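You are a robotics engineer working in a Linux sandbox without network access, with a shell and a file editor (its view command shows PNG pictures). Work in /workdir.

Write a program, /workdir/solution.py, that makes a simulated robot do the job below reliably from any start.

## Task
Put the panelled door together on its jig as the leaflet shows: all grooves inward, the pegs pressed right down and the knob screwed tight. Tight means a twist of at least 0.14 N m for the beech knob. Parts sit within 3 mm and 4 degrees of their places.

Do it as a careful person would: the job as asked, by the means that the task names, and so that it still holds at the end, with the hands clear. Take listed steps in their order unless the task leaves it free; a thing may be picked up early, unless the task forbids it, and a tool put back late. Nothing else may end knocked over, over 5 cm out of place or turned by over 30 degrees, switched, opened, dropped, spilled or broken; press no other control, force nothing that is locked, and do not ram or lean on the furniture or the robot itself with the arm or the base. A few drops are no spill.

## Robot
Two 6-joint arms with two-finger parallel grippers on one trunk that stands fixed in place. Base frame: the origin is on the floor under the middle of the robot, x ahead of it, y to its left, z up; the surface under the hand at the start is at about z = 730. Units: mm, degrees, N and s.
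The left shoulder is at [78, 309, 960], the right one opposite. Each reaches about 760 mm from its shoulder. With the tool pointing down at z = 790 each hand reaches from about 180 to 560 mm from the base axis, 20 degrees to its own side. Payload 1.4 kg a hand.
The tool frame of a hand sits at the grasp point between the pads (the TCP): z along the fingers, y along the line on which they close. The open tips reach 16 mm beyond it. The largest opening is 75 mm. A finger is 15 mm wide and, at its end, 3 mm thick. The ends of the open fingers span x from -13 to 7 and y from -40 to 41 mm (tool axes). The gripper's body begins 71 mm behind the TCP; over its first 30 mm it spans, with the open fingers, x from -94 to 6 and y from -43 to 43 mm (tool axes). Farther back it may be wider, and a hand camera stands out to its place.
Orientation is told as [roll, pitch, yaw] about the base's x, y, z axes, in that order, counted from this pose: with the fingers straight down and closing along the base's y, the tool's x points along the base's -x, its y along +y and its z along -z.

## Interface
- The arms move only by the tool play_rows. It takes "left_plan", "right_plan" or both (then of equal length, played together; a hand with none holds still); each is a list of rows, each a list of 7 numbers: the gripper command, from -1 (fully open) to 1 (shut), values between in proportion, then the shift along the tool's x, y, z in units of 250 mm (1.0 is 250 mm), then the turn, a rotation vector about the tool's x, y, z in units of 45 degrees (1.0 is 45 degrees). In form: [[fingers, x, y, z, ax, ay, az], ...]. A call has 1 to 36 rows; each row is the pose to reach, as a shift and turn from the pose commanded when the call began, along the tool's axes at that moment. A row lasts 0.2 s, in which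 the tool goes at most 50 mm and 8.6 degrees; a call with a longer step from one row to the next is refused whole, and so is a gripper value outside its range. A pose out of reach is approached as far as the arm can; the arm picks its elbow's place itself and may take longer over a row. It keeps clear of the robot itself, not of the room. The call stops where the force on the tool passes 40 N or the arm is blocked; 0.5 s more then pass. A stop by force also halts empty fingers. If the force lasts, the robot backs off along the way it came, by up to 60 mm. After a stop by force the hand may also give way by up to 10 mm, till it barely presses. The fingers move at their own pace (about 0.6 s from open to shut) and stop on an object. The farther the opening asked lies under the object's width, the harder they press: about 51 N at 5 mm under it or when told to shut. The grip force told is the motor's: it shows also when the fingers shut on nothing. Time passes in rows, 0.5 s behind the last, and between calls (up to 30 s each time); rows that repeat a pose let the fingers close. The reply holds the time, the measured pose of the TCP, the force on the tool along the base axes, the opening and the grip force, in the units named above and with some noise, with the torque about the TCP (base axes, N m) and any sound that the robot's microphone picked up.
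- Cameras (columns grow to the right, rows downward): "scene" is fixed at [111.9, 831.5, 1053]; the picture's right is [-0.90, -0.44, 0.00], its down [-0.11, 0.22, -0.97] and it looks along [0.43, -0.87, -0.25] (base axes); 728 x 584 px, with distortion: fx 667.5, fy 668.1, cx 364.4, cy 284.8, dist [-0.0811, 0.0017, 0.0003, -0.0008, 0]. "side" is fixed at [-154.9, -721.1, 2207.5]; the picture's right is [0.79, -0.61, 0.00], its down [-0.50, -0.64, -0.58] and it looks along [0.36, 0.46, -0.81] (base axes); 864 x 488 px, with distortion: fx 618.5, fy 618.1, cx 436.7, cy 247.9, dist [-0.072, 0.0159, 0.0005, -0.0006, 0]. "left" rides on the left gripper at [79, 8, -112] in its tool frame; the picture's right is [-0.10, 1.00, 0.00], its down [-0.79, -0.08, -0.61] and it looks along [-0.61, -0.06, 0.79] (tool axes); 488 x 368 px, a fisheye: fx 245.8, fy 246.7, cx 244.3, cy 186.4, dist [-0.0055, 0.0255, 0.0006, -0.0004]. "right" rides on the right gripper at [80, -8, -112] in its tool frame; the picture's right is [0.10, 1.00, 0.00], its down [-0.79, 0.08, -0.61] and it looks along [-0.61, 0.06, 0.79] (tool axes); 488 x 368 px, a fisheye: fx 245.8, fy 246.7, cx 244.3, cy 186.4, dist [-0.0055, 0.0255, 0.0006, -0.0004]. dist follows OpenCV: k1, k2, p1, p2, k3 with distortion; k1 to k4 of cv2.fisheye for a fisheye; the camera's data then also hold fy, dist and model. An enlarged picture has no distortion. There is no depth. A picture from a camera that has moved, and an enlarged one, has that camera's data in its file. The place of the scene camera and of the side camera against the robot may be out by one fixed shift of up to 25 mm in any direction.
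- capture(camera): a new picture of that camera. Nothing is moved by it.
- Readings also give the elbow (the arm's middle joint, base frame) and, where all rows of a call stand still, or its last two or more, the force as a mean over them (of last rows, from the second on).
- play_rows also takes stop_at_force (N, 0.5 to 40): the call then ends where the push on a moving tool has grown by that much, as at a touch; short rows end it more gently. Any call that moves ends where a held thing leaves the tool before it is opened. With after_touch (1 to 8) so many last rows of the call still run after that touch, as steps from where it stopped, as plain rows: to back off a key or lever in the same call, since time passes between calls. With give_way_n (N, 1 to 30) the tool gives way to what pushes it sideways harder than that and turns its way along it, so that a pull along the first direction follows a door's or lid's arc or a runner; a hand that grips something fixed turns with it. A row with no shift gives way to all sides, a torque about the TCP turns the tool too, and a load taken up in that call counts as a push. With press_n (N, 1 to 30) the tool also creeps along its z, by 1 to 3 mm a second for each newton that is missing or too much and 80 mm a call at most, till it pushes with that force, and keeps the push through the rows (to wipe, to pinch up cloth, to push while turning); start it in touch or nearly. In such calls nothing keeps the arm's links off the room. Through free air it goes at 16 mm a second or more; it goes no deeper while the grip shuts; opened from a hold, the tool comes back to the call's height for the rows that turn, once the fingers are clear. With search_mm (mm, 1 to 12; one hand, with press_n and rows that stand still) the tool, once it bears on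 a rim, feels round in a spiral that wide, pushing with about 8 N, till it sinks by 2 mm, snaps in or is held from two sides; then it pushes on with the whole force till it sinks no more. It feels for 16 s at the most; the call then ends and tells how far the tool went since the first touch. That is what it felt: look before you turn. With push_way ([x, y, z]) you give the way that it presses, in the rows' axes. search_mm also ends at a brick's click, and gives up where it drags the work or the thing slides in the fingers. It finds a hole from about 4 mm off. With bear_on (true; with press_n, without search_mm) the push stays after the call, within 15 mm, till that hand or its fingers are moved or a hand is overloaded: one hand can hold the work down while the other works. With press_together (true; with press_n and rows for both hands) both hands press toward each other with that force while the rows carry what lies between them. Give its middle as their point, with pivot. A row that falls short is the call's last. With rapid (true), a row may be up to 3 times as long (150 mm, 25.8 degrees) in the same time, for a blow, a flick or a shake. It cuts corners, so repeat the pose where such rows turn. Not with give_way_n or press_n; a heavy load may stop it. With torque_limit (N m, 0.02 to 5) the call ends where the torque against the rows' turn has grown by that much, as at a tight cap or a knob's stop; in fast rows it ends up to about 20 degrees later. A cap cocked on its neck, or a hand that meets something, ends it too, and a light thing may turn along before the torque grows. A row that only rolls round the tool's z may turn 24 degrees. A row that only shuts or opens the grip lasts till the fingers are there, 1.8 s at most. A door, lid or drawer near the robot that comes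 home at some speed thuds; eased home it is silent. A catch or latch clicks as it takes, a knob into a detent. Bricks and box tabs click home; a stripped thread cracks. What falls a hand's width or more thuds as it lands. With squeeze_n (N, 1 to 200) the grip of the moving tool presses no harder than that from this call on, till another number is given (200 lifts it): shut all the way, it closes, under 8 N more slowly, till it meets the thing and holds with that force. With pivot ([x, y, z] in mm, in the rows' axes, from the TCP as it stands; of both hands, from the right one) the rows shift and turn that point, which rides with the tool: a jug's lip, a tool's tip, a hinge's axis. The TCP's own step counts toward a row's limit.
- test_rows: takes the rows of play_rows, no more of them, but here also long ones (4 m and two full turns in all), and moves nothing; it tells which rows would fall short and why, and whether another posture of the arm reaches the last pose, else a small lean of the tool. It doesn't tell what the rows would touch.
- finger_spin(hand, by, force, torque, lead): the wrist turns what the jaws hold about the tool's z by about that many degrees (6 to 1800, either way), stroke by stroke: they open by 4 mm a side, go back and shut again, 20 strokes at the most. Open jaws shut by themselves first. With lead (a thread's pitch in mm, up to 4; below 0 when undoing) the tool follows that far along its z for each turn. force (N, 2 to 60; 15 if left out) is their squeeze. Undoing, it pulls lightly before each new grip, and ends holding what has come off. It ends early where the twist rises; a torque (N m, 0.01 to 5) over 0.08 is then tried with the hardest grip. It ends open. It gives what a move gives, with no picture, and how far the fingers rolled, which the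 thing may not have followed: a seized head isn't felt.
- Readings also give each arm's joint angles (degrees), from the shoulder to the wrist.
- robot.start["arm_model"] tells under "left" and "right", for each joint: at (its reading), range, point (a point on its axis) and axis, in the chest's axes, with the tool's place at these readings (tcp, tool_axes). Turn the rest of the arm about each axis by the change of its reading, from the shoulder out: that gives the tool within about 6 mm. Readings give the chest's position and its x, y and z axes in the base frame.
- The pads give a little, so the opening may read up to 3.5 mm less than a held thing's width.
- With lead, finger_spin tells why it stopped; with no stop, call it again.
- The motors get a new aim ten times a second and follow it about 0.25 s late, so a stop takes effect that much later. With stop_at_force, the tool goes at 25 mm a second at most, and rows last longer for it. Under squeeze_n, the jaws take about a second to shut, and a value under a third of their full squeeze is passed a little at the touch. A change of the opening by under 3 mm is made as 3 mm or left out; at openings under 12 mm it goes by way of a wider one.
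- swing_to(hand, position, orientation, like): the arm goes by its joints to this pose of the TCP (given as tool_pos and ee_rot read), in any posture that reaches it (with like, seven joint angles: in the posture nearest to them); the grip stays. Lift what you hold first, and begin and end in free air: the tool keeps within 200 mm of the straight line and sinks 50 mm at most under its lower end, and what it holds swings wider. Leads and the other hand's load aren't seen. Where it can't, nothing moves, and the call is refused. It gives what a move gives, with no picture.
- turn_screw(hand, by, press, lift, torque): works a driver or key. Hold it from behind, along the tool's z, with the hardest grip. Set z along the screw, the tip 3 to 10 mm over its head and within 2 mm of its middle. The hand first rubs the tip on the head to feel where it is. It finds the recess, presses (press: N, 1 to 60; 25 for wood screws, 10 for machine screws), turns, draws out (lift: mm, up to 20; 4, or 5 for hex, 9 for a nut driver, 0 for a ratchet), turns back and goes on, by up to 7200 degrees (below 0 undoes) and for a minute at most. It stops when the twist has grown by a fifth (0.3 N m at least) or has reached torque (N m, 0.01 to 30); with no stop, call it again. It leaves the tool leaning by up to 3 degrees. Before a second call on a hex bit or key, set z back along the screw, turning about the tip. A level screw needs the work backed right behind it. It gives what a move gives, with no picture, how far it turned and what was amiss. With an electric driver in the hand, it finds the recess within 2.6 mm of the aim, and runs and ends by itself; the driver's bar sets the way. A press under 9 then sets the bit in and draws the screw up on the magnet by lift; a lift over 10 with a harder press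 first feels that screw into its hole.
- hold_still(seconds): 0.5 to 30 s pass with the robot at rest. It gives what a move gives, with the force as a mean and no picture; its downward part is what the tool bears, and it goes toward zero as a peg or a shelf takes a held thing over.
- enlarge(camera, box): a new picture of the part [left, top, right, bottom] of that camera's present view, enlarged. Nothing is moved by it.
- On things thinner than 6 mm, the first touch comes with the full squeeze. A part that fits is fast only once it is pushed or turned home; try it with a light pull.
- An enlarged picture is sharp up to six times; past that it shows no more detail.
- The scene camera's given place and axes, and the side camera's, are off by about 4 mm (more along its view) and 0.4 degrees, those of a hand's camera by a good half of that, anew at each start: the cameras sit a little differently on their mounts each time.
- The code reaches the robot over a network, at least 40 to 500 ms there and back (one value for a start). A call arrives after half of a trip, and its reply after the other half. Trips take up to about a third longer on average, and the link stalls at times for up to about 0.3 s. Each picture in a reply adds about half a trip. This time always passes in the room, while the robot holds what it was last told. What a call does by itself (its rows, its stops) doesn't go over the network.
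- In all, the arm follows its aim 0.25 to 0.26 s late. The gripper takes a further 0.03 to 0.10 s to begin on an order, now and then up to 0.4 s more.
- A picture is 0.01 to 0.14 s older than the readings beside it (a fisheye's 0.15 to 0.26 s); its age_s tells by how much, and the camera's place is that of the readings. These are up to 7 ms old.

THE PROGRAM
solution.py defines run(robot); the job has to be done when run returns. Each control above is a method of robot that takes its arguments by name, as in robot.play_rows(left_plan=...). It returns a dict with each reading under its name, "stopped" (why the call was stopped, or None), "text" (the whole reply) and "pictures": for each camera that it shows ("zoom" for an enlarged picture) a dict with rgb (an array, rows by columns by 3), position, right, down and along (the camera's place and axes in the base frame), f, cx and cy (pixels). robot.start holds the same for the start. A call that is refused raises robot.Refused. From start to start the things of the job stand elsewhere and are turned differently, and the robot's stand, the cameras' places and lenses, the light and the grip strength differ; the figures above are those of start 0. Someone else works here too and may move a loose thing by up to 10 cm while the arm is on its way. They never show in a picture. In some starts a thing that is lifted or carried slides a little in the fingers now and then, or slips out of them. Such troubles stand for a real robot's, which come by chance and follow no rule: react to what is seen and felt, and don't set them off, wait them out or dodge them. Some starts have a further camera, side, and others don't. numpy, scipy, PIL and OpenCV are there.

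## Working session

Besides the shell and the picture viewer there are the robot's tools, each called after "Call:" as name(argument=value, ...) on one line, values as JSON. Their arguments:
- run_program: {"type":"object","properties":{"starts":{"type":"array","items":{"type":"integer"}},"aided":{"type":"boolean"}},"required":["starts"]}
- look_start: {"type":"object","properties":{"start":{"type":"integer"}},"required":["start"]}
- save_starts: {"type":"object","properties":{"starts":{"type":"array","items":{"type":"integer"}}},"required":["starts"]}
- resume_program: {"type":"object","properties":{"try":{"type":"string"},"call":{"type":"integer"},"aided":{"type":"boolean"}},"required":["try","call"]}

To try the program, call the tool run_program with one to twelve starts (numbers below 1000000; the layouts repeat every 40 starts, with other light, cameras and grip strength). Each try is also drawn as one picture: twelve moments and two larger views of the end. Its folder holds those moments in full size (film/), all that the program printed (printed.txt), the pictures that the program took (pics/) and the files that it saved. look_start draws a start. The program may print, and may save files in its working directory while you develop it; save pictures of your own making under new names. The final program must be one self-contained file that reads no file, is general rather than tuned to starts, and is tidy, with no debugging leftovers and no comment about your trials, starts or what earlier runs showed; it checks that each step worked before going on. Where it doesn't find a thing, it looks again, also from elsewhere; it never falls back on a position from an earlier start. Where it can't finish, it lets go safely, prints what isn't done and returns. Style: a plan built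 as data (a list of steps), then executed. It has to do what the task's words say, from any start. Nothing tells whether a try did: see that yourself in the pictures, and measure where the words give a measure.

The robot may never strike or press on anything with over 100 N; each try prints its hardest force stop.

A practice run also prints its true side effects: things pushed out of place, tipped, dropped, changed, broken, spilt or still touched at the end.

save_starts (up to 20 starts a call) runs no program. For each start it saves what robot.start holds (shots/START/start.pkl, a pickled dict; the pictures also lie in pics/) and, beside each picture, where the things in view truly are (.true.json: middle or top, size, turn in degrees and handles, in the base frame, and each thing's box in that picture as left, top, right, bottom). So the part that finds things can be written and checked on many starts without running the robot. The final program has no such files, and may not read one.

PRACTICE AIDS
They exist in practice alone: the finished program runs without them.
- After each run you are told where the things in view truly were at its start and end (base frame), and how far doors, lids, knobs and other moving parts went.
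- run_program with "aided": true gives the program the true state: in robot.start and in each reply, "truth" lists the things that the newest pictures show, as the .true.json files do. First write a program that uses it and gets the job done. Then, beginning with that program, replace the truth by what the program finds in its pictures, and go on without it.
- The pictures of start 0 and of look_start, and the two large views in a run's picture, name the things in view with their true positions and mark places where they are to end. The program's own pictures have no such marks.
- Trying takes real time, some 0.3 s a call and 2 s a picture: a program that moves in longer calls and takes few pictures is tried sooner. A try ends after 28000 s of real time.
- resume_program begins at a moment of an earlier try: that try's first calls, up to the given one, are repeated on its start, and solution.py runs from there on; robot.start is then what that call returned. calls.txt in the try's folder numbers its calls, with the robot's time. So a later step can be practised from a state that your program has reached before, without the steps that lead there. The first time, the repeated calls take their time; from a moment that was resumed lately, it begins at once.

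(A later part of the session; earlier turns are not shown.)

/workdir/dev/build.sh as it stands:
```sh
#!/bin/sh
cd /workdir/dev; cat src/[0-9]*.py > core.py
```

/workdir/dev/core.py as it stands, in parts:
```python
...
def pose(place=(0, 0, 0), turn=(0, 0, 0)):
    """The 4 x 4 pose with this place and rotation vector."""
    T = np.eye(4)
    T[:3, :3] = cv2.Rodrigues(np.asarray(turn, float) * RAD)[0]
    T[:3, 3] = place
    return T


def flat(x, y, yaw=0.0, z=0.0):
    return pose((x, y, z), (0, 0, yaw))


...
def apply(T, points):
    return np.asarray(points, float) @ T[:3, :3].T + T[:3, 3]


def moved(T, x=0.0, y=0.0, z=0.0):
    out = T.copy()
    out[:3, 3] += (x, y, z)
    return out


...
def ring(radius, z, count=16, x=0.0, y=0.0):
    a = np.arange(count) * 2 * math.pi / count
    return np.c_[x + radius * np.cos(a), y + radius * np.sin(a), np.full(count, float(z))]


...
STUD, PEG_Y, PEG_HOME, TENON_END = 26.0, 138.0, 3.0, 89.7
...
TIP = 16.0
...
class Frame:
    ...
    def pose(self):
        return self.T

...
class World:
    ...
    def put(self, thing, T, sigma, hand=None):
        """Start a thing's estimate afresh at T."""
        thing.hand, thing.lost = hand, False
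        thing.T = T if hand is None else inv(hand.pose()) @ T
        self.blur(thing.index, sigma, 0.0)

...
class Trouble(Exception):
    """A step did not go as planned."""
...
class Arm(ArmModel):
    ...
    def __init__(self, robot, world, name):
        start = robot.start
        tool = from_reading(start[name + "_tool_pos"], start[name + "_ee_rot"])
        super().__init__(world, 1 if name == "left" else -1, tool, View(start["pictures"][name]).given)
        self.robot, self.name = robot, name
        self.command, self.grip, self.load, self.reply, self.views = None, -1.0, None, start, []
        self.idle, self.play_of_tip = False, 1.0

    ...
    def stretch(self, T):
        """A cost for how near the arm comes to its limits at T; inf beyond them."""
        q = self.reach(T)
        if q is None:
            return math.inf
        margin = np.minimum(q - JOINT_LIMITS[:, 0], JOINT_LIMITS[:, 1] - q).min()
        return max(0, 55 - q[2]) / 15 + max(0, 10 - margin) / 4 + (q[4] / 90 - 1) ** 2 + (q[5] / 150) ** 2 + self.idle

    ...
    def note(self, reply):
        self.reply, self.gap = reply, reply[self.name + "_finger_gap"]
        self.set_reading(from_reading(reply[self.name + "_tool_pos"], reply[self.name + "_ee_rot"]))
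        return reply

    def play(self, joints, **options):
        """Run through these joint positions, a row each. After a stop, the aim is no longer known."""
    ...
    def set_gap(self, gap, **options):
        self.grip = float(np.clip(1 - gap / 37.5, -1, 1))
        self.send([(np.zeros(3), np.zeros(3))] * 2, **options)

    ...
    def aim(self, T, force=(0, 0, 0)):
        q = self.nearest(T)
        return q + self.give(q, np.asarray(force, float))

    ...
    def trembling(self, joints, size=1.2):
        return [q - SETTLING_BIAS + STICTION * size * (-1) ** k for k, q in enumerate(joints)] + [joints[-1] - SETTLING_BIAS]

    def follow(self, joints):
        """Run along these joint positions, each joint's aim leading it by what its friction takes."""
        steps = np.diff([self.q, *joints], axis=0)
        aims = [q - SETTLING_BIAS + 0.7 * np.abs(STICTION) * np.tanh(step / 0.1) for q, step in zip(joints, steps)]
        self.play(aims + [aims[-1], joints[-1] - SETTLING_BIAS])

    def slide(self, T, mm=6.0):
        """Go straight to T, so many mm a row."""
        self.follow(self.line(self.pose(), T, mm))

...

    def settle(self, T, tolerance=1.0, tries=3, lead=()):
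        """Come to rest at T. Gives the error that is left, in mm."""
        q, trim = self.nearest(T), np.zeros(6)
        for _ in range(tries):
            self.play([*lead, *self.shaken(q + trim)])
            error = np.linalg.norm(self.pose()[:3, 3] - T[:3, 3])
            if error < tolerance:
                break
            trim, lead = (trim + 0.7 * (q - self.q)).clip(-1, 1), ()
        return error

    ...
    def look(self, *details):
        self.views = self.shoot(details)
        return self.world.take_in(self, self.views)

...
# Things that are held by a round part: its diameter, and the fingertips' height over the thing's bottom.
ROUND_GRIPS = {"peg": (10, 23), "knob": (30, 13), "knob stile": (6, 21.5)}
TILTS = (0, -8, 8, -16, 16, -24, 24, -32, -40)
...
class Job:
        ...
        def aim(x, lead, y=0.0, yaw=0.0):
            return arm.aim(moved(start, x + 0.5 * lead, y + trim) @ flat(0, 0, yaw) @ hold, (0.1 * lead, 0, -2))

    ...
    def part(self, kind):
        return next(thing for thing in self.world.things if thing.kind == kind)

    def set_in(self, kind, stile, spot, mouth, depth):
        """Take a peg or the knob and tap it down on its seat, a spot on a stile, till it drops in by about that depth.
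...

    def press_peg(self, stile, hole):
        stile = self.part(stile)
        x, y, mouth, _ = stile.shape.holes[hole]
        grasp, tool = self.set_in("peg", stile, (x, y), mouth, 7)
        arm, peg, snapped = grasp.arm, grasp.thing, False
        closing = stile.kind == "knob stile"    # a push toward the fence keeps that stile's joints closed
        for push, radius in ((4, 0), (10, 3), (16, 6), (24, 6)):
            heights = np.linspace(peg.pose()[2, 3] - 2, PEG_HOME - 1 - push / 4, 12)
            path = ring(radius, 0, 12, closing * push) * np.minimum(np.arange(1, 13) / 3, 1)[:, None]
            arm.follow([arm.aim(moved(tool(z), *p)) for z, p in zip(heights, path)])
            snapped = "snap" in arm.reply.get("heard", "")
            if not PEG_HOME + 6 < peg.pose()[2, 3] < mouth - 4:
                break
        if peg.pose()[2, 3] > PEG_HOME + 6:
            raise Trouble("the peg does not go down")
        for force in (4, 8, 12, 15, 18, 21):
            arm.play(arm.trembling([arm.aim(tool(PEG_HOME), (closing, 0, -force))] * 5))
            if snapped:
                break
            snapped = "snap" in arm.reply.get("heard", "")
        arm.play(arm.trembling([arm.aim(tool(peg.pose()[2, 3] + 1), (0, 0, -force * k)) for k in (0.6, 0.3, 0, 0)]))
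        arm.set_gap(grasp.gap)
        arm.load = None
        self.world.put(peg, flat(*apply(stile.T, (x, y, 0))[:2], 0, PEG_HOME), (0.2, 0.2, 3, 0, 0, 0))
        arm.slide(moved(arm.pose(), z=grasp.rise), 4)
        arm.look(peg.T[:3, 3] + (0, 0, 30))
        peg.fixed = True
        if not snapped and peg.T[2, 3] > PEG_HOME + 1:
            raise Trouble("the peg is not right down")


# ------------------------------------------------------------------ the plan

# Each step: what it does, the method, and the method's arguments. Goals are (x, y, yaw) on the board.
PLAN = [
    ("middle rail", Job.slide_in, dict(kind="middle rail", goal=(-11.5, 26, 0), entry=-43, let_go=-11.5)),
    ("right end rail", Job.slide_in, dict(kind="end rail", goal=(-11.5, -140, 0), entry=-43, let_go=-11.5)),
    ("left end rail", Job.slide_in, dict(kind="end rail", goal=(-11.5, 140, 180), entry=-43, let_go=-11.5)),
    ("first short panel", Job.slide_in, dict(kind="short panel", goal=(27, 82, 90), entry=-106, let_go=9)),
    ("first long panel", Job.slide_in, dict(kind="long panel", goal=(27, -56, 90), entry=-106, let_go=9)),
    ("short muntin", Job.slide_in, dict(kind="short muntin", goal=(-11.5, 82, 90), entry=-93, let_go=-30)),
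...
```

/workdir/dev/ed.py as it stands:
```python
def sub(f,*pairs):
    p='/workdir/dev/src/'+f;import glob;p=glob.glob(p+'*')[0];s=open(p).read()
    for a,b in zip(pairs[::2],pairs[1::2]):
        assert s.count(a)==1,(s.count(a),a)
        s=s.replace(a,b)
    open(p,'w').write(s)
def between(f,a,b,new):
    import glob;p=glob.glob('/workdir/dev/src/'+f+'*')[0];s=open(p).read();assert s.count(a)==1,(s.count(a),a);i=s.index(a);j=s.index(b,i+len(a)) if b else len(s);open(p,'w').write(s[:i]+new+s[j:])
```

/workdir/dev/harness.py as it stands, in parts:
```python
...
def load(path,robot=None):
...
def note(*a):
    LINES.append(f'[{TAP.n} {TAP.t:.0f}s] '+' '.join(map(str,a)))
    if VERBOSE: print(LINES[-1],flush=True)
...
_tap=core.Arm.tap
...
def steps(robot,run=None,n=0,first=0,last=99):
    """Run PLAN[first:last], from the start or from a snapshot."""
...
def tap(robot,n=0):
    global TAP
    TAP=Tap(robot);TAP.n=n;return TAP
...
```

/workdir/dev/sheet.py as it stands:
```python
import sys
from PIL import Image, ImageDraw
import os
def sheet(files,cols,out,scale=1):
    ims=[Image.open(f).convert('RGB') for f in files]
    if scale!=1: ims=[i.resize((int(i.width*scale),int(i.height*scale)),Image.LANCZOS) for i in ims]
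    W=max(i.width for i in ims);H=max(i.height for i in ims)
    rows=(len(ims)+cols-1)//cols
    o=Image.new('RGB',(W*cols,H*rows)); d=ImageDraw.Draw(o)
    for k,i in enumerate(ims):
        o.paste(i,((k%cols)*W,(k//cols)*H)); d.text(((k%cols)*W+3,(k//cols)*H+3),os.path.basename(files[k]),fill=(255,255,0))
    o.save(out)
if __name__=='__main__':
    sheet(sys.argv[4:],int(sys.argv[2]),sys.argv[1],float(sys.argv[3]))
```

```bash
cd /workdir; cat dev/harness.py solution.py; cat dev/ed.py; cat /tmp/lg.py; ls runs/029_start8 runs/029_start8/film; cat runs/029_start8/printed.txt | tail -30
```

```text
"""Development wrapper: logs calls, saves overlays and snapshots for resume_program."""
import os,sys,time,pickle,copy
os.environ.setdefault('OMP_NUM_THREADS','1')
import numpy as np
import core,dbg
from core import *
np.set_printoptions(precision=2,suppress=True,linewidth=200)
class Tap:
    def __init__(s,robot): s.r=robot;s.start=robot.start;s.Refused=robot.Refused;s.n=0;s.t=0;s.log=[];s.truth=robot.start.get('truth')
    def __getattr__(s,k):
        f=getattr(s.r,k)
        def g(**kw):
            s.n+=1;r=f(**kw);s.t=r.get('time',s.t)
            if r.get('truth'): s.truth=r['truth']
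            s.log.append((s.n,k,kw,{a:b for a,b in r.items() if a!='pictures'}))
            if r.get('stopped') or 'sound' in str(r.get('text','')).lower() or 'heard' in str(r.get('text','')).lower(): print('   !!',s.n,k,r.get('stopped'),[l for l in r['text'].split('\n') if 'sound' in l.lower() or 'heard' in l.lower()])
            return r
        return g
TAP=None
def say(*a): print(f'[{TAP.n} {TAP.t:.0f}s]',*a,flush=True)
def ab(k): return ''.join(w[0] for w in k.split())
def fmt(T): return '(%.1f %.1f %.1f|%.1f %.1f %.1f)'%(*T[:3,3],*turn_of(T@flat(0,0,-yaw_of(T)))[:2],yaw_of(T))
def dump(job,name):
    objs=[job]+job.arms;keep=[o.robot for o in objs];rep=[(a.reply,getattr(a,'views',None)) for a in job.arms];ed=job.world.__dict__.pop('edges',None)
    for o in objs: o.robot=None
    for a in job.arms: a.reply={k:v for k,v in a.reply.items() if k!='pictures'};a.views=None
    sh={t:t.shape for t in job.world.things}
    for t in sh: t.shape=None
    pickle.dump(job,open(name,'wb'))
    for t in sh: t.shape=sh[t]
    for o,k in zip(objs,keep): o.robot=k
    for a,(r,v) in zip(job.arms,rep): a.reply,a.views=r,v
    job.world.edges=ed
def snap(job,tag=''):
    dump(job,f'snap_{TAP.n}.pkl');say('SNAP',tag)
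def load(path,robot=None):
    job=pickle.load(open(path,'rb'))
    for o in [job]+job.arms: o.robot=robot
    for t in job.world.things: t.shape=SHAPES[t.kind]
    class R: start=pickle.load(open('/workdir/shots/0/start.pkl','rb'))
    fresh=Job(R)
    for o,f in zip([job,job.world]+job.arms+job.world.things,[fresh,fresh.world]+fresh.arms+[fresh.world.jig]*30):
        for k,v in vars(f).items(): vars(o).setdefault(k,v)
    return job
VERBOSE=0;OVERLAY=True;LINES=[]
def note(*a):
    LINES.append(f'[{TAP.n} {TAP.t:.0f}s] '+' '.join(map(str,a)))
    if VERBOSE: print(LINES[-1],flush=True)
def say(*a):
    LINES.append(f'[{TAP.n} {TAP.t:.0f}s] '+' '.join(map(str,a)));print(LINES[-1],flush=True)
_take=core.World.take_in
def take_in(W,arm,views):
    T0=arm.pose();f=_take(W,arm,views);D=arm.pose()[:3,3]-T0[:3,3]
    if TAP is None: return f
    bad=' '.join(f'{ab(k.kind)}:{v.count}/{v.share:.2f}/{v.worst:.1f}' for k,v in f.items() if (v.count>15 and (v.share<.8 or v.worst<.6) or k is arm.load or k is FOCUS[0]) and k.kind!='board')
    t=arm.load or FOCUS[0]
    note(' look',arm.name[0],fmt(arm.pose()@TOOL_DOWN),'corr',D.round(1),bad,(('L' if arm.load else 'F')+fmt(t.pose())) if t else '',np.array(arm.reply[arm.name+'_ft_force']),arm.gap)
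    if OVERLAY: dbg.save(dbg.overlay(W,arm,views,1.3),f'look_{TAP.n:04d}.jpg')
    return f
core.World.take_in=take_in
FOCUS=[None]
def trace(name,show):
    f=getattr(core.Job,name)
    def g(self,*a,**k):
        note('>',name,show(*a,**k));r=f(self,*a,**k)
        if isinstance(r,bool): note('<',name,r)
        return r
    setattr(core.Job,name,g)
def _g(g,*a,**k): FOCUS[0]=g.thing;return f'{g.thing.kind} {g.arm.name} off{g.offset:.0f} tilt{g.tilt}'
for n in ('pick','put_down','feed','release'): trace(n,_g)
_tap=core.Arm.tap
def _tp(a,hi,lo):
    _tap(a,hi,lo);note('  tap aim',(lo@a.load.T)[:3,3].round(1),'got',a.load.pose()[:3,3].round(1),a.reply[a.name+'_ft_force'])
core.Arm.tap=_tp
trace('nudge',lambda t,*a,**k:t.kind)
def steps(robot,run=None,n=0,first=0,last=99):
    """Run PLAN[first:last], from the start or from a snapshot."""
    r=tap(robot,n)
    try:
        if run: job=load(f'/workdir/runs/{run}/snap_{n}.pkl',r)
        else: job=Job(r);job.find_jig();job.search()
        for k,(name,f,args) in list(enumerate(PLAN))[first:last]:
            dump(job,f'snap_{TAP.n}.pkl');n0=TAP.n;f(job,**args);say(k,name,f'(from {n0})',fmt(FOCUS[0].pose()))
        snap(job)
    except Trouble as e: say('TROUBLE',e);snap(job)
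    finally: finish()
def tap(robot,n=0):
    global TAP
    TAP=Tap(robot);TAP.n=n;return TAP
T0=time.time()
def finish():
    print('real %.0f s'%(time.time()-T0))
    pickle.dump(TAP.log,open('log.pkl','wb'));open('trace.txt','w').write('\n'.join(LINES)+'\n')
def things(job):
    for t in job.world.things[2:]: print('  ',t.kind,'LOST' if t.lost else fmt(t.pose()))
import sys;sys.path.insert(0,'/workdir/dev')
from harness import *
def run(robot):
    steps(robot,'020_start8',542,10)
def sub(f,*pairs):
    p='/workdir/dev/src/'+f;import glob;p=glob.glob(p+'*')[0];s=open(p).read()
    for a,b in zip(pairs[::2],pairs[1::2]):
        assert s.count(a)==1,(s.count(a),a)
        s=s.replace(a,b)
    open(p,'w').write(s)
def between(f,a,b,new):
    import glob;p=glob.glob('/workdir/dev/src/'+f+'*')[0];s=open(p).read();assert s.count(a)==1,(s.count(a),a);i=s.index(a);j=s.index(b,i+len(a)) if b else len(s);open(p,'w').write(s[:i]+new+s[j:])
import pickle,sys
for n,k,kw,r in pickle.load(open(f'/workdir/runs/{sys.argv[1]}/log.pkl','rb')):
    if int(sys.argv[2])<=n<=int(sys.argv[3]) and 'time' in r and k not in('capture','enlarge'):
        a=kw.get('hand') or ('left' if 'left_plan' in kw else 'right')
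        print(n,k[:5],a[0],len(kw.get(a+'_plan',[])),r['time'],r[a+'_tool_pos'],r[a+'_ee_rot'],r[a+'_ft_force'],r[a+'_finger_gap'],r.get('heard',''),r.get('stopped') or '')
runs/029_start8:
calls.txt
film
film.png
log.pkl
look_0546.jpg
look_0552.jpg
look_0554.jpg
look_0557.jpg
look_0571.jpg
pics
printed.txt
snap_542.pkl
snap_571.pkl
solution.py
trace.txt

runs/029_start8/film:
00_1092s.png
01_1092s.png
02_1092s.png
03_1092s.png
04_1092s.png
05_1092s.png
06_1149s.png
07_1149s.png
08_1149s.png
09_1149s.png
10_1149s.png
11_1149s.png
[571 1148s] TROUBLE the peg is not right down
[571 1148s] SNAP 
real 71 s
```

```bash
cd /workdir; cat runs/029_start8/trace.txt; python3 dev/sheet.py /tmp/s.png 2 1 runs/029_start8/look_0546.jpg runs/029_start8/look_0552.jpg runs/029_start8/look_0557.jpg runs/029_start8/look_0571.jpg
```

```text
[542 0s] > pick peg left off0 tilt0
[546 1104s]  look l (-124.4 -203.6 69.3|0.0 -0.3 45.0) corr [-0.2  1.4 -0.2] p:22/1.00/1.0 F(-127.9 -205.1 2.0|0.0 0.0 0.0) [-0.1  0.7  0.3] 29.7
[551 1119s] < pick True
[552 1119s]  look l (-128.1 -203.4 60.1|0.4 0.5 45.1) corr [ 0.1  0.5 -3.5] j:64/0.73/0.5 p:8/1.00/1.0 L(-128.7 -203.9 27.3|0.3 0.5 45.1) [-1.7  2.4  0.6] 8.8
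[554 1122s]  look l (-92.1 -120.8 66.2|0.6 0.3 14.7) corr [-1.2 -0.6  0.2] j:72/0.76/0.5 p:11/1.00/1.0 L(-92.7 -120.8 33.3|0.6 -0.1 14.8) [ 0.7 -0.5 -0.7] 8.8
[555 1124s]   tap aim [ -90.4 -120.7   12. ] got [ -89.7 -123.1   17.3] [-0.2, 0.8, 2.0]
[557 1124s]  look l (-88.7 -122.1 51.9|-0.6 -0.0 14.8) corr [-0.2  0.2  1.3] p:23/1.00/1.0 L(-89.5 -122.6 19.7|-0.5 -0.6 14.9) [-0.2  0.8  2. ] 8.8
[559 1129s]   tap aim [ -90.8 -137.2   13. ] got [ -90.1 -138.9   13. ] [0.7, -0.4, 0.9]
[571 1148s]  look l (-88.3 -140.6 54.3|-0.2 0.8 15.3) corr [ 0.8  0.3 -1. ] j:96/0.74/0.5 p:32/1.00/1.0 F(-90.4 -138.2 4.3|0.0 0.0 0.0) [ 1.5 -0.2  0. ] 29.7
[571 1148s] TROUBLE the peg is not right down
[571 1148s] SNAP 
```

View /tmp/s.png

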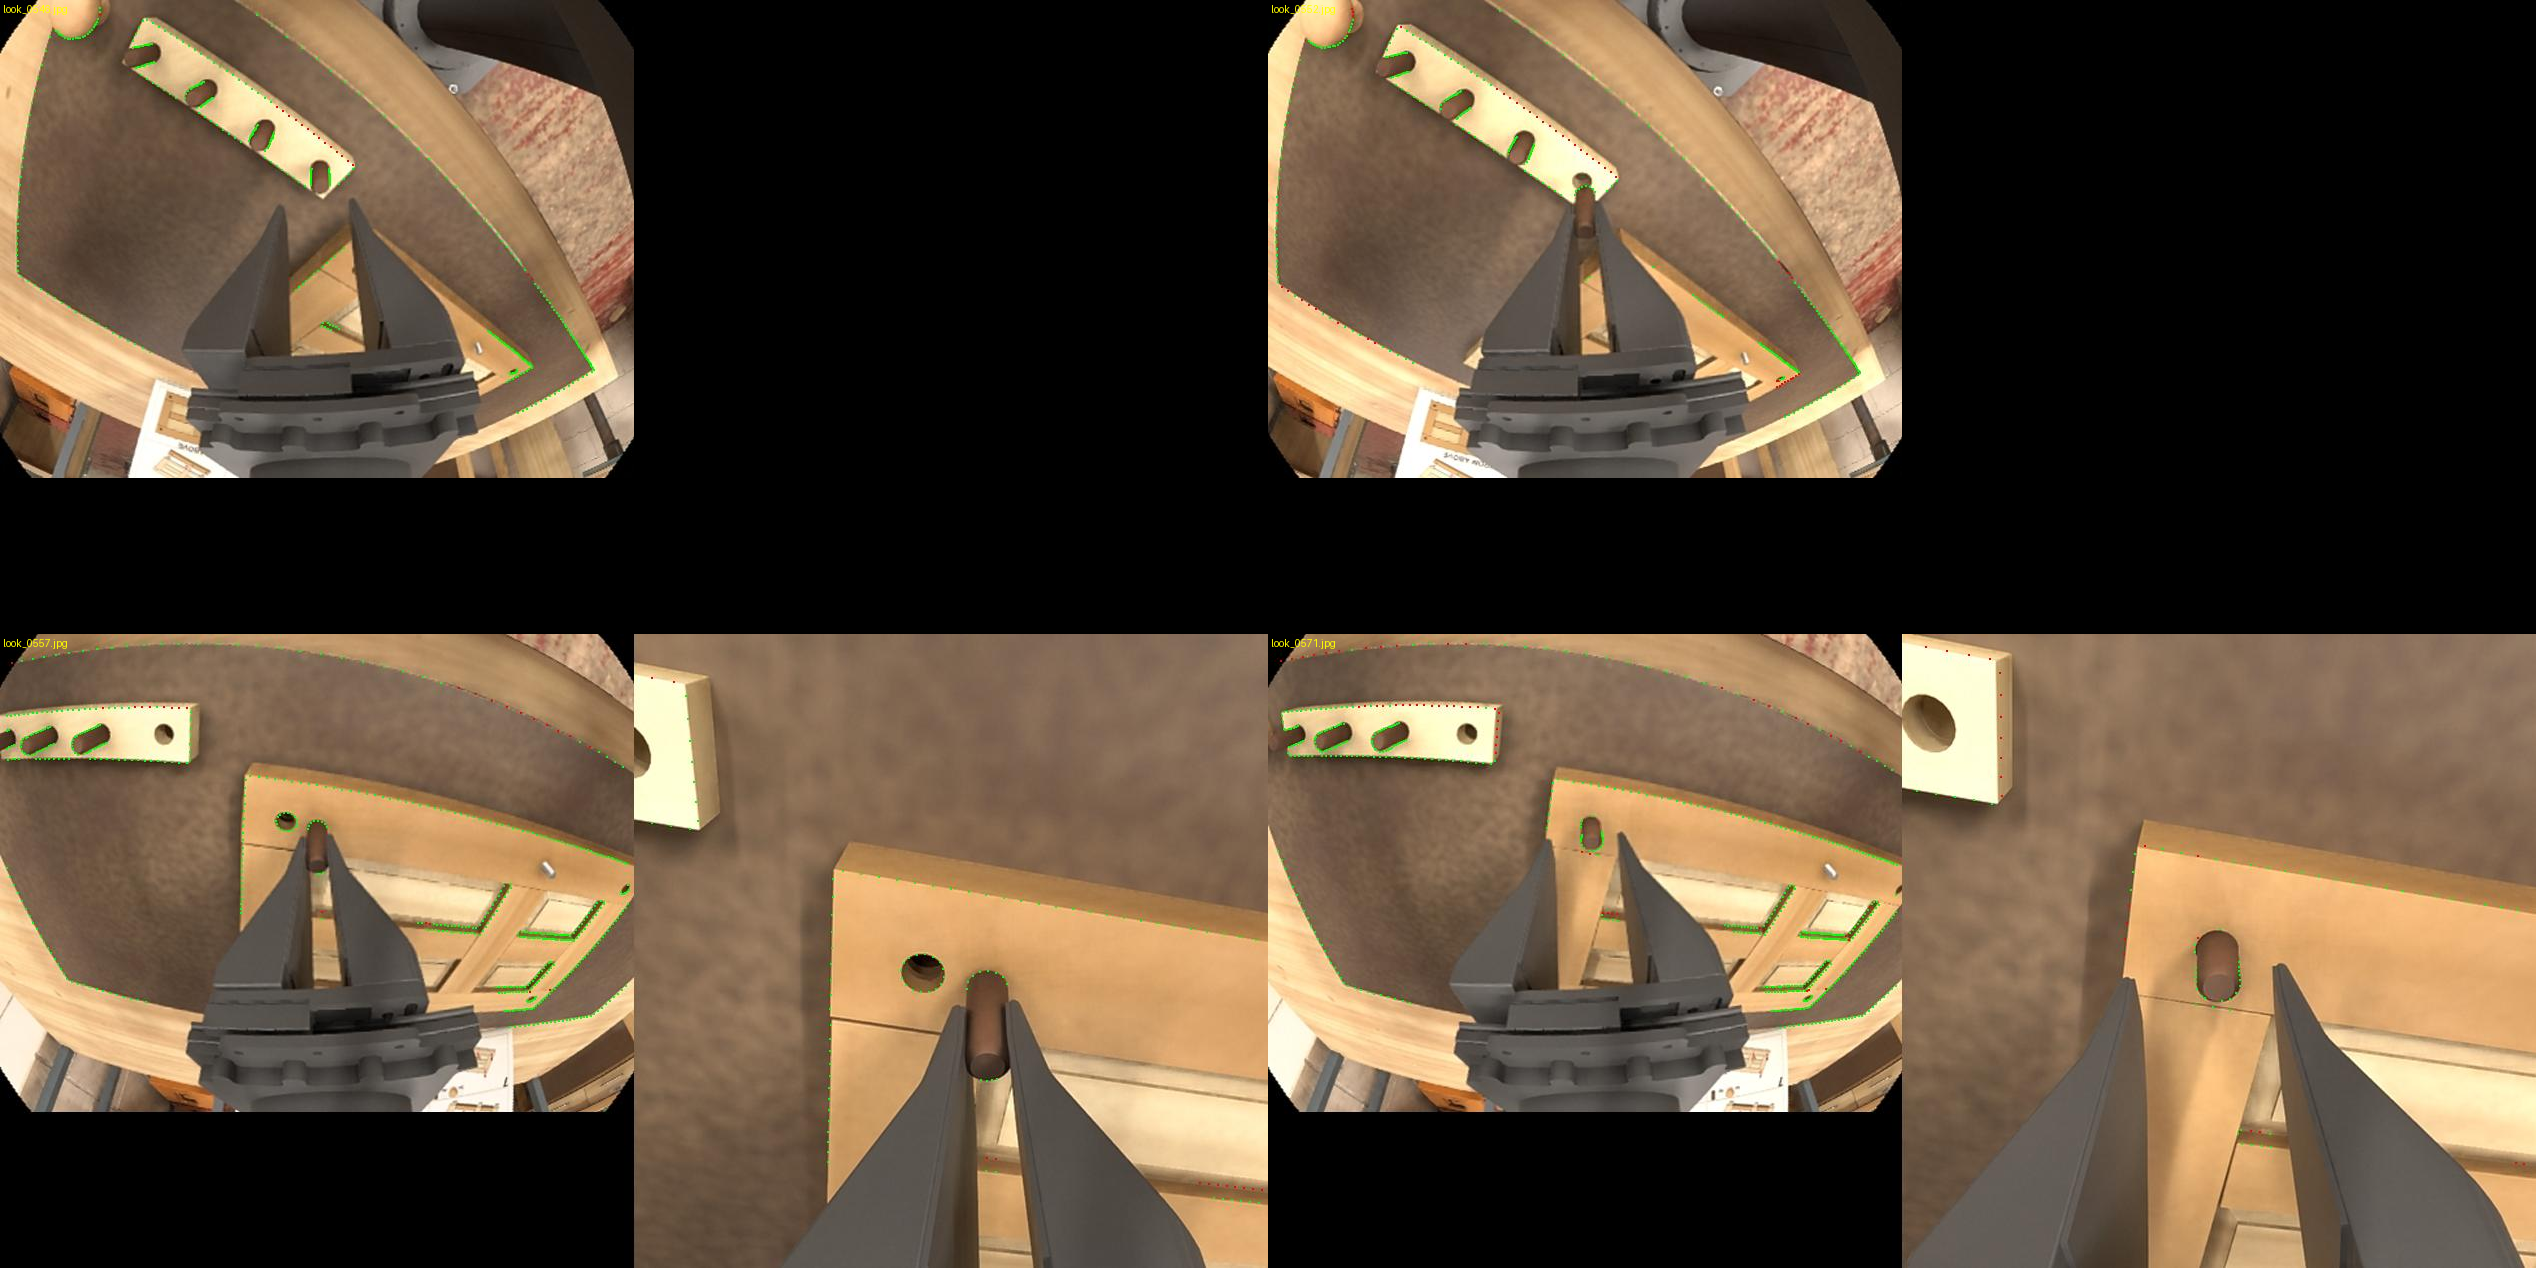

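```bash
cd /workdir; cp -r dev/src dev/bak/d; cat > /tmp/e.py <<'EOF'
import sys;sys.path.insert(0,'/workdir/dev')
from ed import *
sub('5','''        self.idle, self.play_of_tip = False, 1.0''','''        self.idle, self.play_of_tip, self.heard = False, 1.0, ""''',
'''        return max(0, 55 - q[2]) / 15 + max(0, 10 - margin) / 4 + (q[4] / 90 - 1) ** 2 + (q[5] / 150) ** 2 + self.idle''',
'''        return max(0, 70 - q[2]) / 20 + max(0, 10 - margin) / 4 + (q[4] / 90 - 1) ** 2 + (q[5] / 150) ** 2 + 0.5 * self.idle''',
'''        self.reply, self.gap = reply, reply[self.name + "_finger_gap"]
''','''        self.reply, self.gap = reply, reply[self.name + "_finger_gap"]
        self.heard += str(reply.get("heard", ""))
''',
'''    def settle(self, T, tolerance''','''    def press(self, T, forces, aside=0.0):
        """Press down at T, ever harder till something snaps, and ease off again."""
        force = 0
        for force in itertools.takewhile(lambda _: "snap" not in self.heard, forces):
            self.play(self.trembling([self.aim(T, (aside, 0, -force))] * 5))
            if self.pose()[2, 3] < T[2, 3] - 6 - force / 5:
                break
        self.play(self.trembling([self.aim(T, (0, 0, -force * share)) for share in (0.6, 0.3, 0, 0)]))

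    def settle(self, T, tolerance''')
sub('6','"peg": (10, 23)','"peg": (10, 24)')
between('7','''    def press_peg(self''',None,'''    def press_peg(self, stile, hole):
        stile = self.part(stile)
        x, y, mouth, _ = stile.shape.holes[hole]
        grasp, tool = self.set_in("peg", stile, (x, y), mouth, 7)
        arm, peg = grasp.arm, grasp.thing
        closing = stile.kind == "knob stile"    # a push toward the fence keeps that stile's joints closed
        arm.heard = ""
        for push, radius in ((4, 0), (10, 3), (16, 6), (24, 6)):
            heights = np.linspace(peg.pose()[2, 3] - 2, PEG_HOME - 1 - push / 4, 12)
            path = ring(radius, 0, 12, closing * push) * np.minimum(np.arange(1, 13) / 3, 1)[:, None]
            arm.follow([arm.aim(moved(tool(z), *p)) for z, p in zip(heights, path)])
            if not PEG_HOME + 6 < peg.pose()[2, 3] < mouth - 4:
                break
        if peg.pose()[2, 3] > PEG_HOME + 6:
            raise Trouble("the peg does not go down")
        arm.press(tool(peg.pose()[2, 3]), (5, 9, 13), closing)
        arm.set_gap(grasp.gap, squeeze_n=200)
        arm.load = None
        self.world.put(peg, flat(*apply(stile.T, (x, y, 0))[:2], 0, PEG_HOME), (0.2, 0.2, 3, 0, 0, 0))
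        peg.fixed = True
        arm.slide(moved(arm.pose(), z=grasp.rise + 3), 4)
        arm.look(apply(peg.T, (0, 0, 30)))
        for _ in range(3):
            if "snap" not in arm.heard:
                self.press_top(arm, peg)
        if "snap" not in arm.heard or peg.T[2, 3] > PEG_HOME + 3:
            raise Trouble("the peg is not right down")

    def press_top(self, arm, peg):
        """Press on the top of a peg with shut fingertips."""
        arm.set_gap(0)
        tips = apply(arm.pose(), [(x, 0, TIP) for x in (0, 2.5, 5)])
        T, trim = moved(arm.pose(), *(apply(peg.T, (0, 0, 34)) - tips[np.argmin(tips[:, 2] - (0, 0.2, 0))])), np.zeros(3)
        for _ in range(5):
            arm.tap(moved(T, *trim[:2], 10), moved(T, *trim[:2], -6))
            miss = T[:3, 3] - arm.pose()[:3, 3]
            if np.linalg.norm(miss[:2]) < 1.5 and miss[2] < 4:
                break
            trim += 0.6 * miss
        arm.press(arm.pose(), (6, 12, 17, 22, 27, 32))
        arm.slide(moved(T, z=14), 4)
        arm.look(apply(peg.T, (0, 0, 30)))
''')
EOF
python3 /tmp/e.py; sh dev/build.sh; cat > solution.py <<'EOF'
import sys;sys.path.insert(0,'/workdir/dev')
from harness import *
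def run(robot):
    steps(robot,'020_start8',542,10)
EOF
python3 -c "
import sys;sys.path.insert(0,'dev');import core"
```

```text
(no output)
```

Call:
resume_program(try="020_start8", call=542)

```text
start 8: the program crashed; ended at 1144 s after 27 calls; force stops 0; side effects: door peg0 is still touched; picture: runs/030_start8/film.png
truly, at the start (base frame, mm): knob stile middle [582.0, 55.0, 766.0], turned -90.0 degrees; end rail middle [497.0, 277.0, 760.0], turned -90.0 degrees; end rail middle [497.0, 417.0, 760.0], turned -90.0 degrees; middle rail middle [497.0, 347.0, 760.0], turned -90.0 degrees; long muntin middle [359.0, 345.0, 760.0], turned -90.0 degrees; short muntin middle [297.0, 325.0, 760.0], turned -90.0 degrees; long panel middle [563.0, -230.0, 759.0], turned -90.0 degrees; short panel middle [387.0, -177.0, 759.0], turned -90.0 degrees; long panel middle [476.0, -230.0, 759.0], turned -90.0 degrees; short panel middle [387.0, -294.0, 759.0], turned -90.0 degrees; walnut peg middle [307.0, -150.0, 769.0], turned -90.0 degrees; walnut peg middle [307.0, -188.0, 769.0], turned -90.0 degrees; walnut peg middle [307.0, -226.0, 769.0], turned -90.0 degrees; walnut peg middle [307.0, -264.0, 769.0], turned -90.0 degrees; beech knob middle [307.0, -317.0, 765.0], turned -90.0 degrees; door jig board middle [435.0, 55.0, 747.0], turned -90.0 degrees
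truly, at the end (base frame, mm): knob stile middle [343.0, 55.0, 766.0], turned -90.0 degrees; end rail middle [424.0, -85.0, 760.0], turned -90.0 degrees; end rail middle [424.0, 195.0, 760.0], turned 90.0 degrees; middle rail middle [424.0, 81.0, 760.0], turned -90.0 degrees; long muntin middle [423.0, -1.0, 760.0], turned 90.0 degrees; short muntin middle [423.0, 137.0, 760.0], turned 90.0 degrees; long panel middle [385.0, -1.0, 759.0], turned 90.0 degrees; short panel middle [462.0, 137.0, 759.0], turned -90.0 degrees; long panel middle [461.0, -1.0, 759.0], turned -90.0 degrees; short panel middle [385.0, 137.0, 759.0], turned -90.0 degrees; walnut peg middle [345.0, -83.0, 771.0], turned -80.0 degrees; walnut peg middle [307.0, -188.0, 769.0], turned -90.0 degrees; walnut peg middle [307.0, -226.0, 769.0], turned -90.0 degrees; walnut peg middle [307.0, -264.0, 769.0], turned -90.0 degrees; beech knob middle [307.0, -317.0, 765.0], turned -90.0 degrees; door jig board middle [435.0, 55.0, 747.0], turned -90.0 degrees
real 61 s
Traceback (most recent call last):
  File "solution.py", line 4, in run
    steps(robot,'020_start8',542,10)
    ~~~~~^^^^^^^^^^^^^^^^^^^^^^^^^^^
  File "/workdir/dev/harness.py", line 83, in steps
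    dump(job,f'snap_{TAP.n}.pkl');n0=TAP.n;f(job,**args);say(k,name,f'(from {n0})',fmt(FOCUS[0].pose()))
                                           ~^^^^^^^^^^^^
  File "/workdir/dev/core.py", line 1583, in press_peg
    self.press_top(arm, peg)
    ~~~~~~~~~~~~~~^^^^^^^^^^
  File "/workdir/dev/core.py", line 1593, in press_top
    arm.tap(moved(T, *trim[:2], 10), moved(T, *trim[:2], -6))
    ~~~~~~~^^^^^^^^^^^^^^^^^^^^^^^^^^^^^^^^^^^^^^^^^^^^^^^^^^
  File "/workdir/dev/harness.py", line 73, in _tp
    _tap(a,hi,lo);note('  tap aim',(lo@a.load.T)[:3,3].round(1),'got',a.load.pose()[:3,3].round(1),a.reply[a.name+'_ft_force'])
                                       ^^^^^^^^
AttributeError: 'NoneType' object has no attribute 'T'
```

```bash
cd /workdir; python3 - <<'EOF'
p='dev/harness.py';s=open(p).read()
s=s.replace("""    _tap(a,hi,lo);note('  tap aim',(lo@a.load.T)[:3,3].round(1),'got',a.load.pose()[:3,3].round(1),a.reply[a.name+'_ft_force'])""",
"""    _tap(a,hi,lo);L=a.load.T if a.load else np.eye(4);note('  tap aim',(lo@L)[:3,3].round(1),'got',(a.pose()@L)[:3,3].round(1),a.reply[a.name+'_ft_force'])""")
open(p,'w').write(s)
EOF
cat runs/030_start8/trace.txt;python3 /tmp/lg.py 030_start8 545 572
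```

```text
[542 0s] > pick peg right off0 tilt0
[546 1107s]  look r (-124.6 -203.3 65.2|0.4 -0.2 29.8) corr [0.8 0.8 0.2] k:32/0.88/0.6 p:24/1.00/1.0 F(-127.9 -205.1 2.0|0.0 0.0 0.0) [-0.9 -0.6 -0.1] 30.1
[549 1114s] < pick True
[550 1114s]  look r (-126.5 -203.1 63.2|-0.0 0.1 30.2) corr [0.6 1.  0.1] k:33/0.85/0.5 p:17/0.88/1.0 L(-127.8 -204.2 23.4|-0.1 0.0 30.2) [-0.7 -0.1 -0.3] 8.8
[552 1117s]  look r (-89.0 -119.6 75.2|0.2 0.0 44.8) corr [ 0.2  0.2 -0.3] p:18/1.00/1.0 L(-90.0 -120.7 35.1|0.6 -0.7 44.7) [-0.1 -0.6  0.4] 8.8
[553 1120s]   tap aim [ -90.7 -120.4   12. ] got [ -89.9 -120.1   18.6] [0.2, 0.4, 6.1]
[555 1120s]  look r (-88.5 -117.7 58.9|-0.4 0.3 45.2) corr [-0.7  0.4  0.4] er:68/0.69/0.6 p:38/1.00/1.0 L(-89.8 -119.3 19.4|-0.1 -0.8 45.1) [0.2 0.4 6.1] 8.8
[557 1124s]   tap aim [ -91.1 -138.6   13. ] got [ -90.  -136.3   19. ] [-0.2, 1.0, 6.5]
[558 1126s]   tap aim [ -91.5 -139.9   13. ] got [ -91.4 -138.6   13.8] [-0.7, -0.6, 0.2]
[567 1140s]  look r (-87.5 -135.9 66.5|-0.7 0.9 45.3) corr [ 1.7  0.3 -0.5] p:34/1.00/1.0 F(-90.4 -138.6 5.4|0.0 0.0 0.0) [-1.3 -1.5 -0.2] 29.7
545 play_ r 24 1106.7 [308.6, -147.7, 816.8] [1.3, 0.2, 27.7] [-0.9, -0.6, -0.1] 30.1  
547 play_ r 15 1110.8 [306.8, -147.9, 793.4] [1.3, 0.6, 28.1] [0.3, 0.0, 0.2] 30.1  
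548 play_ r 2 1112.4 [306.6, -148.1, 793.5] [1.2, 0.6, 28.0] [-0.4, -0.7, -0.4] 8.8  
549 play_ r 6 1114.1 [306.5, -147.9, 814.7] [1.1, 0.7, 28.1] [-0.7, -0.1, -0.3] 8.8  
551 play_ r 12 1117.4 [344.1, -65.1, 827.9] [1.4, 0.2, 42.7] [-0.1, -0.6, 0.4] 8.8  
553 play_ r 8 1119.8 [345.3, -63.5, 811.3] [1.1, 0.8, 42.9] [0.2, 0.4, 6.1] 8.8  
556 play_ r 4 1121.6 [343.6, -65.2, 819.1] [1.8, 1.7, 42.8] [0.7, -0.1, 0.6] 8.8  
557 play_ r 8 1123.8 [346.0, -80.0, 810.8] [1.6, 0.9, 42.9] [-0.2, 1.0, 6.5] 8.8  
558 play_ r 8 1125.9 [344.7, -82.2, 805.6] [1.7, 1.1, 43.0] [-0.7, -0.6, 0.2] 8.8  
559 play_ r 14 1129.3 [347.0, -81.6, 795.9] [1.7, 1.5, 43.0] [-0.9, 0.0, 0.7] 8.8  
560 play_ r 6 1131.1 [346.6, -80.9, 795.0] [1.4, 1.1, 42.8] [-1.8, -0.5, 3.4] 8.8  
561 play_ r 6 1132.8 [347.0, -81.6, 794.7] [1.4, 1.0, 42.6] [-2.5, 0.2, 7.7] 8.8  
562 play_ r 6 1134.6 [346.8, -81.5, 794.2] [1.2, 1.0, 42.7] [0.3, 0.3, 12.3] 8.8  
563 play_ r 5 1136.2 [345.5, -81.2, 795.8] [1.4, 1.2, 43.1] [-0.7, -0.2, 0.6] 8.8  
564 play_ r 2 1137.3 [345.1, -81.1, 795.8] [1.5, 1.2, 43.1] [0.1, -0.4, 1.0] 29.7  
565 play_ r 9 1139.8 [344.4, -81.4, 819.1] [1.5, 1.6, 43.2] [-1.3, -1.5, -0.2] 29.7  
568 play_ r 2 1141.4 [345.3, -80.6, 819.0] [1.5, 1.4, 43.2] [-0.3, 0.5, 0.0] 0.0  
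569 play_ r 8 1143.5 [344.5, -80.8, 804.6] [1.4, 1.0, 43.2] [0.2, 0.3, 3.5] 0.0  
```

Call:
resume_program(try="020_start8", call=542)

```text
start 8: the program ran to its end; ended at 1364 s after 142 calls; force stops 0; side effects: none; picture: runs/031_start8/film.png
truly, at the start (base frame, mm): knob stile middle [582.0, 55.0, 766.0], turned -90.0 degrees; end rail middle [497.0, 277.0, 760.0], turned -90.0 degrees; end rail middle [497.0, 417.0, 760.0], turned -90.0 degrees; middle rail middle [497.0, 347.0, 760.0], turned -90.0 degrees; long muntin middle [359.0, 345.0, 760.0], turned -90.0 degrees; short muntin middle [297.0, 325.0, 760.0], turned -90.0 degrees; long panel middle [563.0, -230.0, 759.0], turned -90.0 degrees; short panel middle [387.0, -177.0, 759.0], turned -90.0 degrees; long panel middle [476.0, -230.0, 759.0], turned -90.0 degrees; short panel middle [387.0, -294.0, 759.0], turned -90.0 degrees; walnut peg middle [307.0, -150.0, 769.0], turned -90.0 degrees; walnut peg middle [307.0, -188.0, 769.0], turned -90.0 degrees; walnut peg middle [307.0, -226.0, 769.0], turned -90.0 degrees; walnut peg middle [307.0, -264.0, 769.0], turned -90.0 degrees; beech knob middle [307.0, -317.0, 765.0], turned -90.0 degrees; door jig board middle [435.0, 55.0, 747.0], turned -90.0 degrees
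truly, at the end (base frame, mm): knob stile middle [342.0, 55.0, 766.0], turned -90.0 degrees; end rail middle [423.0, -85.0, 760.0], turned -90.0 degrees; end rail middle [423.0, 195.0, 760.0], turned 90.0 degrees; middle rail middle [423.0, 81.0, 760.0], turned -90.0 degrees; long muntin middle [423.0, -1.0, 760.0], turned 90.0 degrees; short muntin middle [423.0, 137.0, 760.0], turned 90.0 degrees; long panel middle [385.0, -1.0, 759.0], turned 90.0 degrees; short panel middle [462.0, 137.0, 759.0], turned -90.0 degrees; long panel middle [461.0, -1.0, 759.0], turned -90.0 degrees; short panel middle [385.0, 137.0, 759.0], turned -90.0 degrees; walnut peg middle [345.0, -83.0, 770.0], turned -77.0 degrees; walnut peg middle [345.0, 193.0, 770.0], turned 78.0 degrees; walnut peg middle [501.0, 193.0, 770.0], turned -46.0 degrees; walnut peg middle [502.0, -83.0, 770.0], turned 32.0 degrees; beech knob middle [307.0, -317.0, 765.0], turned -90.0 degrees; hinge stile middle [505.0, 55.0, 760.0], turned -90.0 degrees
   !! 572 play_rows None ['heard: snap']
[576 1152s] 10 right peg of the knob stile (from 542) (-90.4 -138.5 5.0|0.0 0.0 0.0)
   !! 599 play_rows None ['heard: snap']
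[604 1214s] 11 left peg of the knob stile (from 576) (-89.6 138.1 2.9|0.0 0.0 0.0)
   !! 624 play_rows None ['heard: snap']
[629 1263s] 12 left peg of the hinge stile (from 604) (66.3 137.7 2.7|0.0 0.0 0.0)
   !! 680 play_rows None ['heard: snap']
[684 1364s] 13 right peg of the hinge stile (from 629) (66.2 -138.2 3.3|0.0 0.0 0.0)
[684 1364s] SNAP 
real 330 s
```

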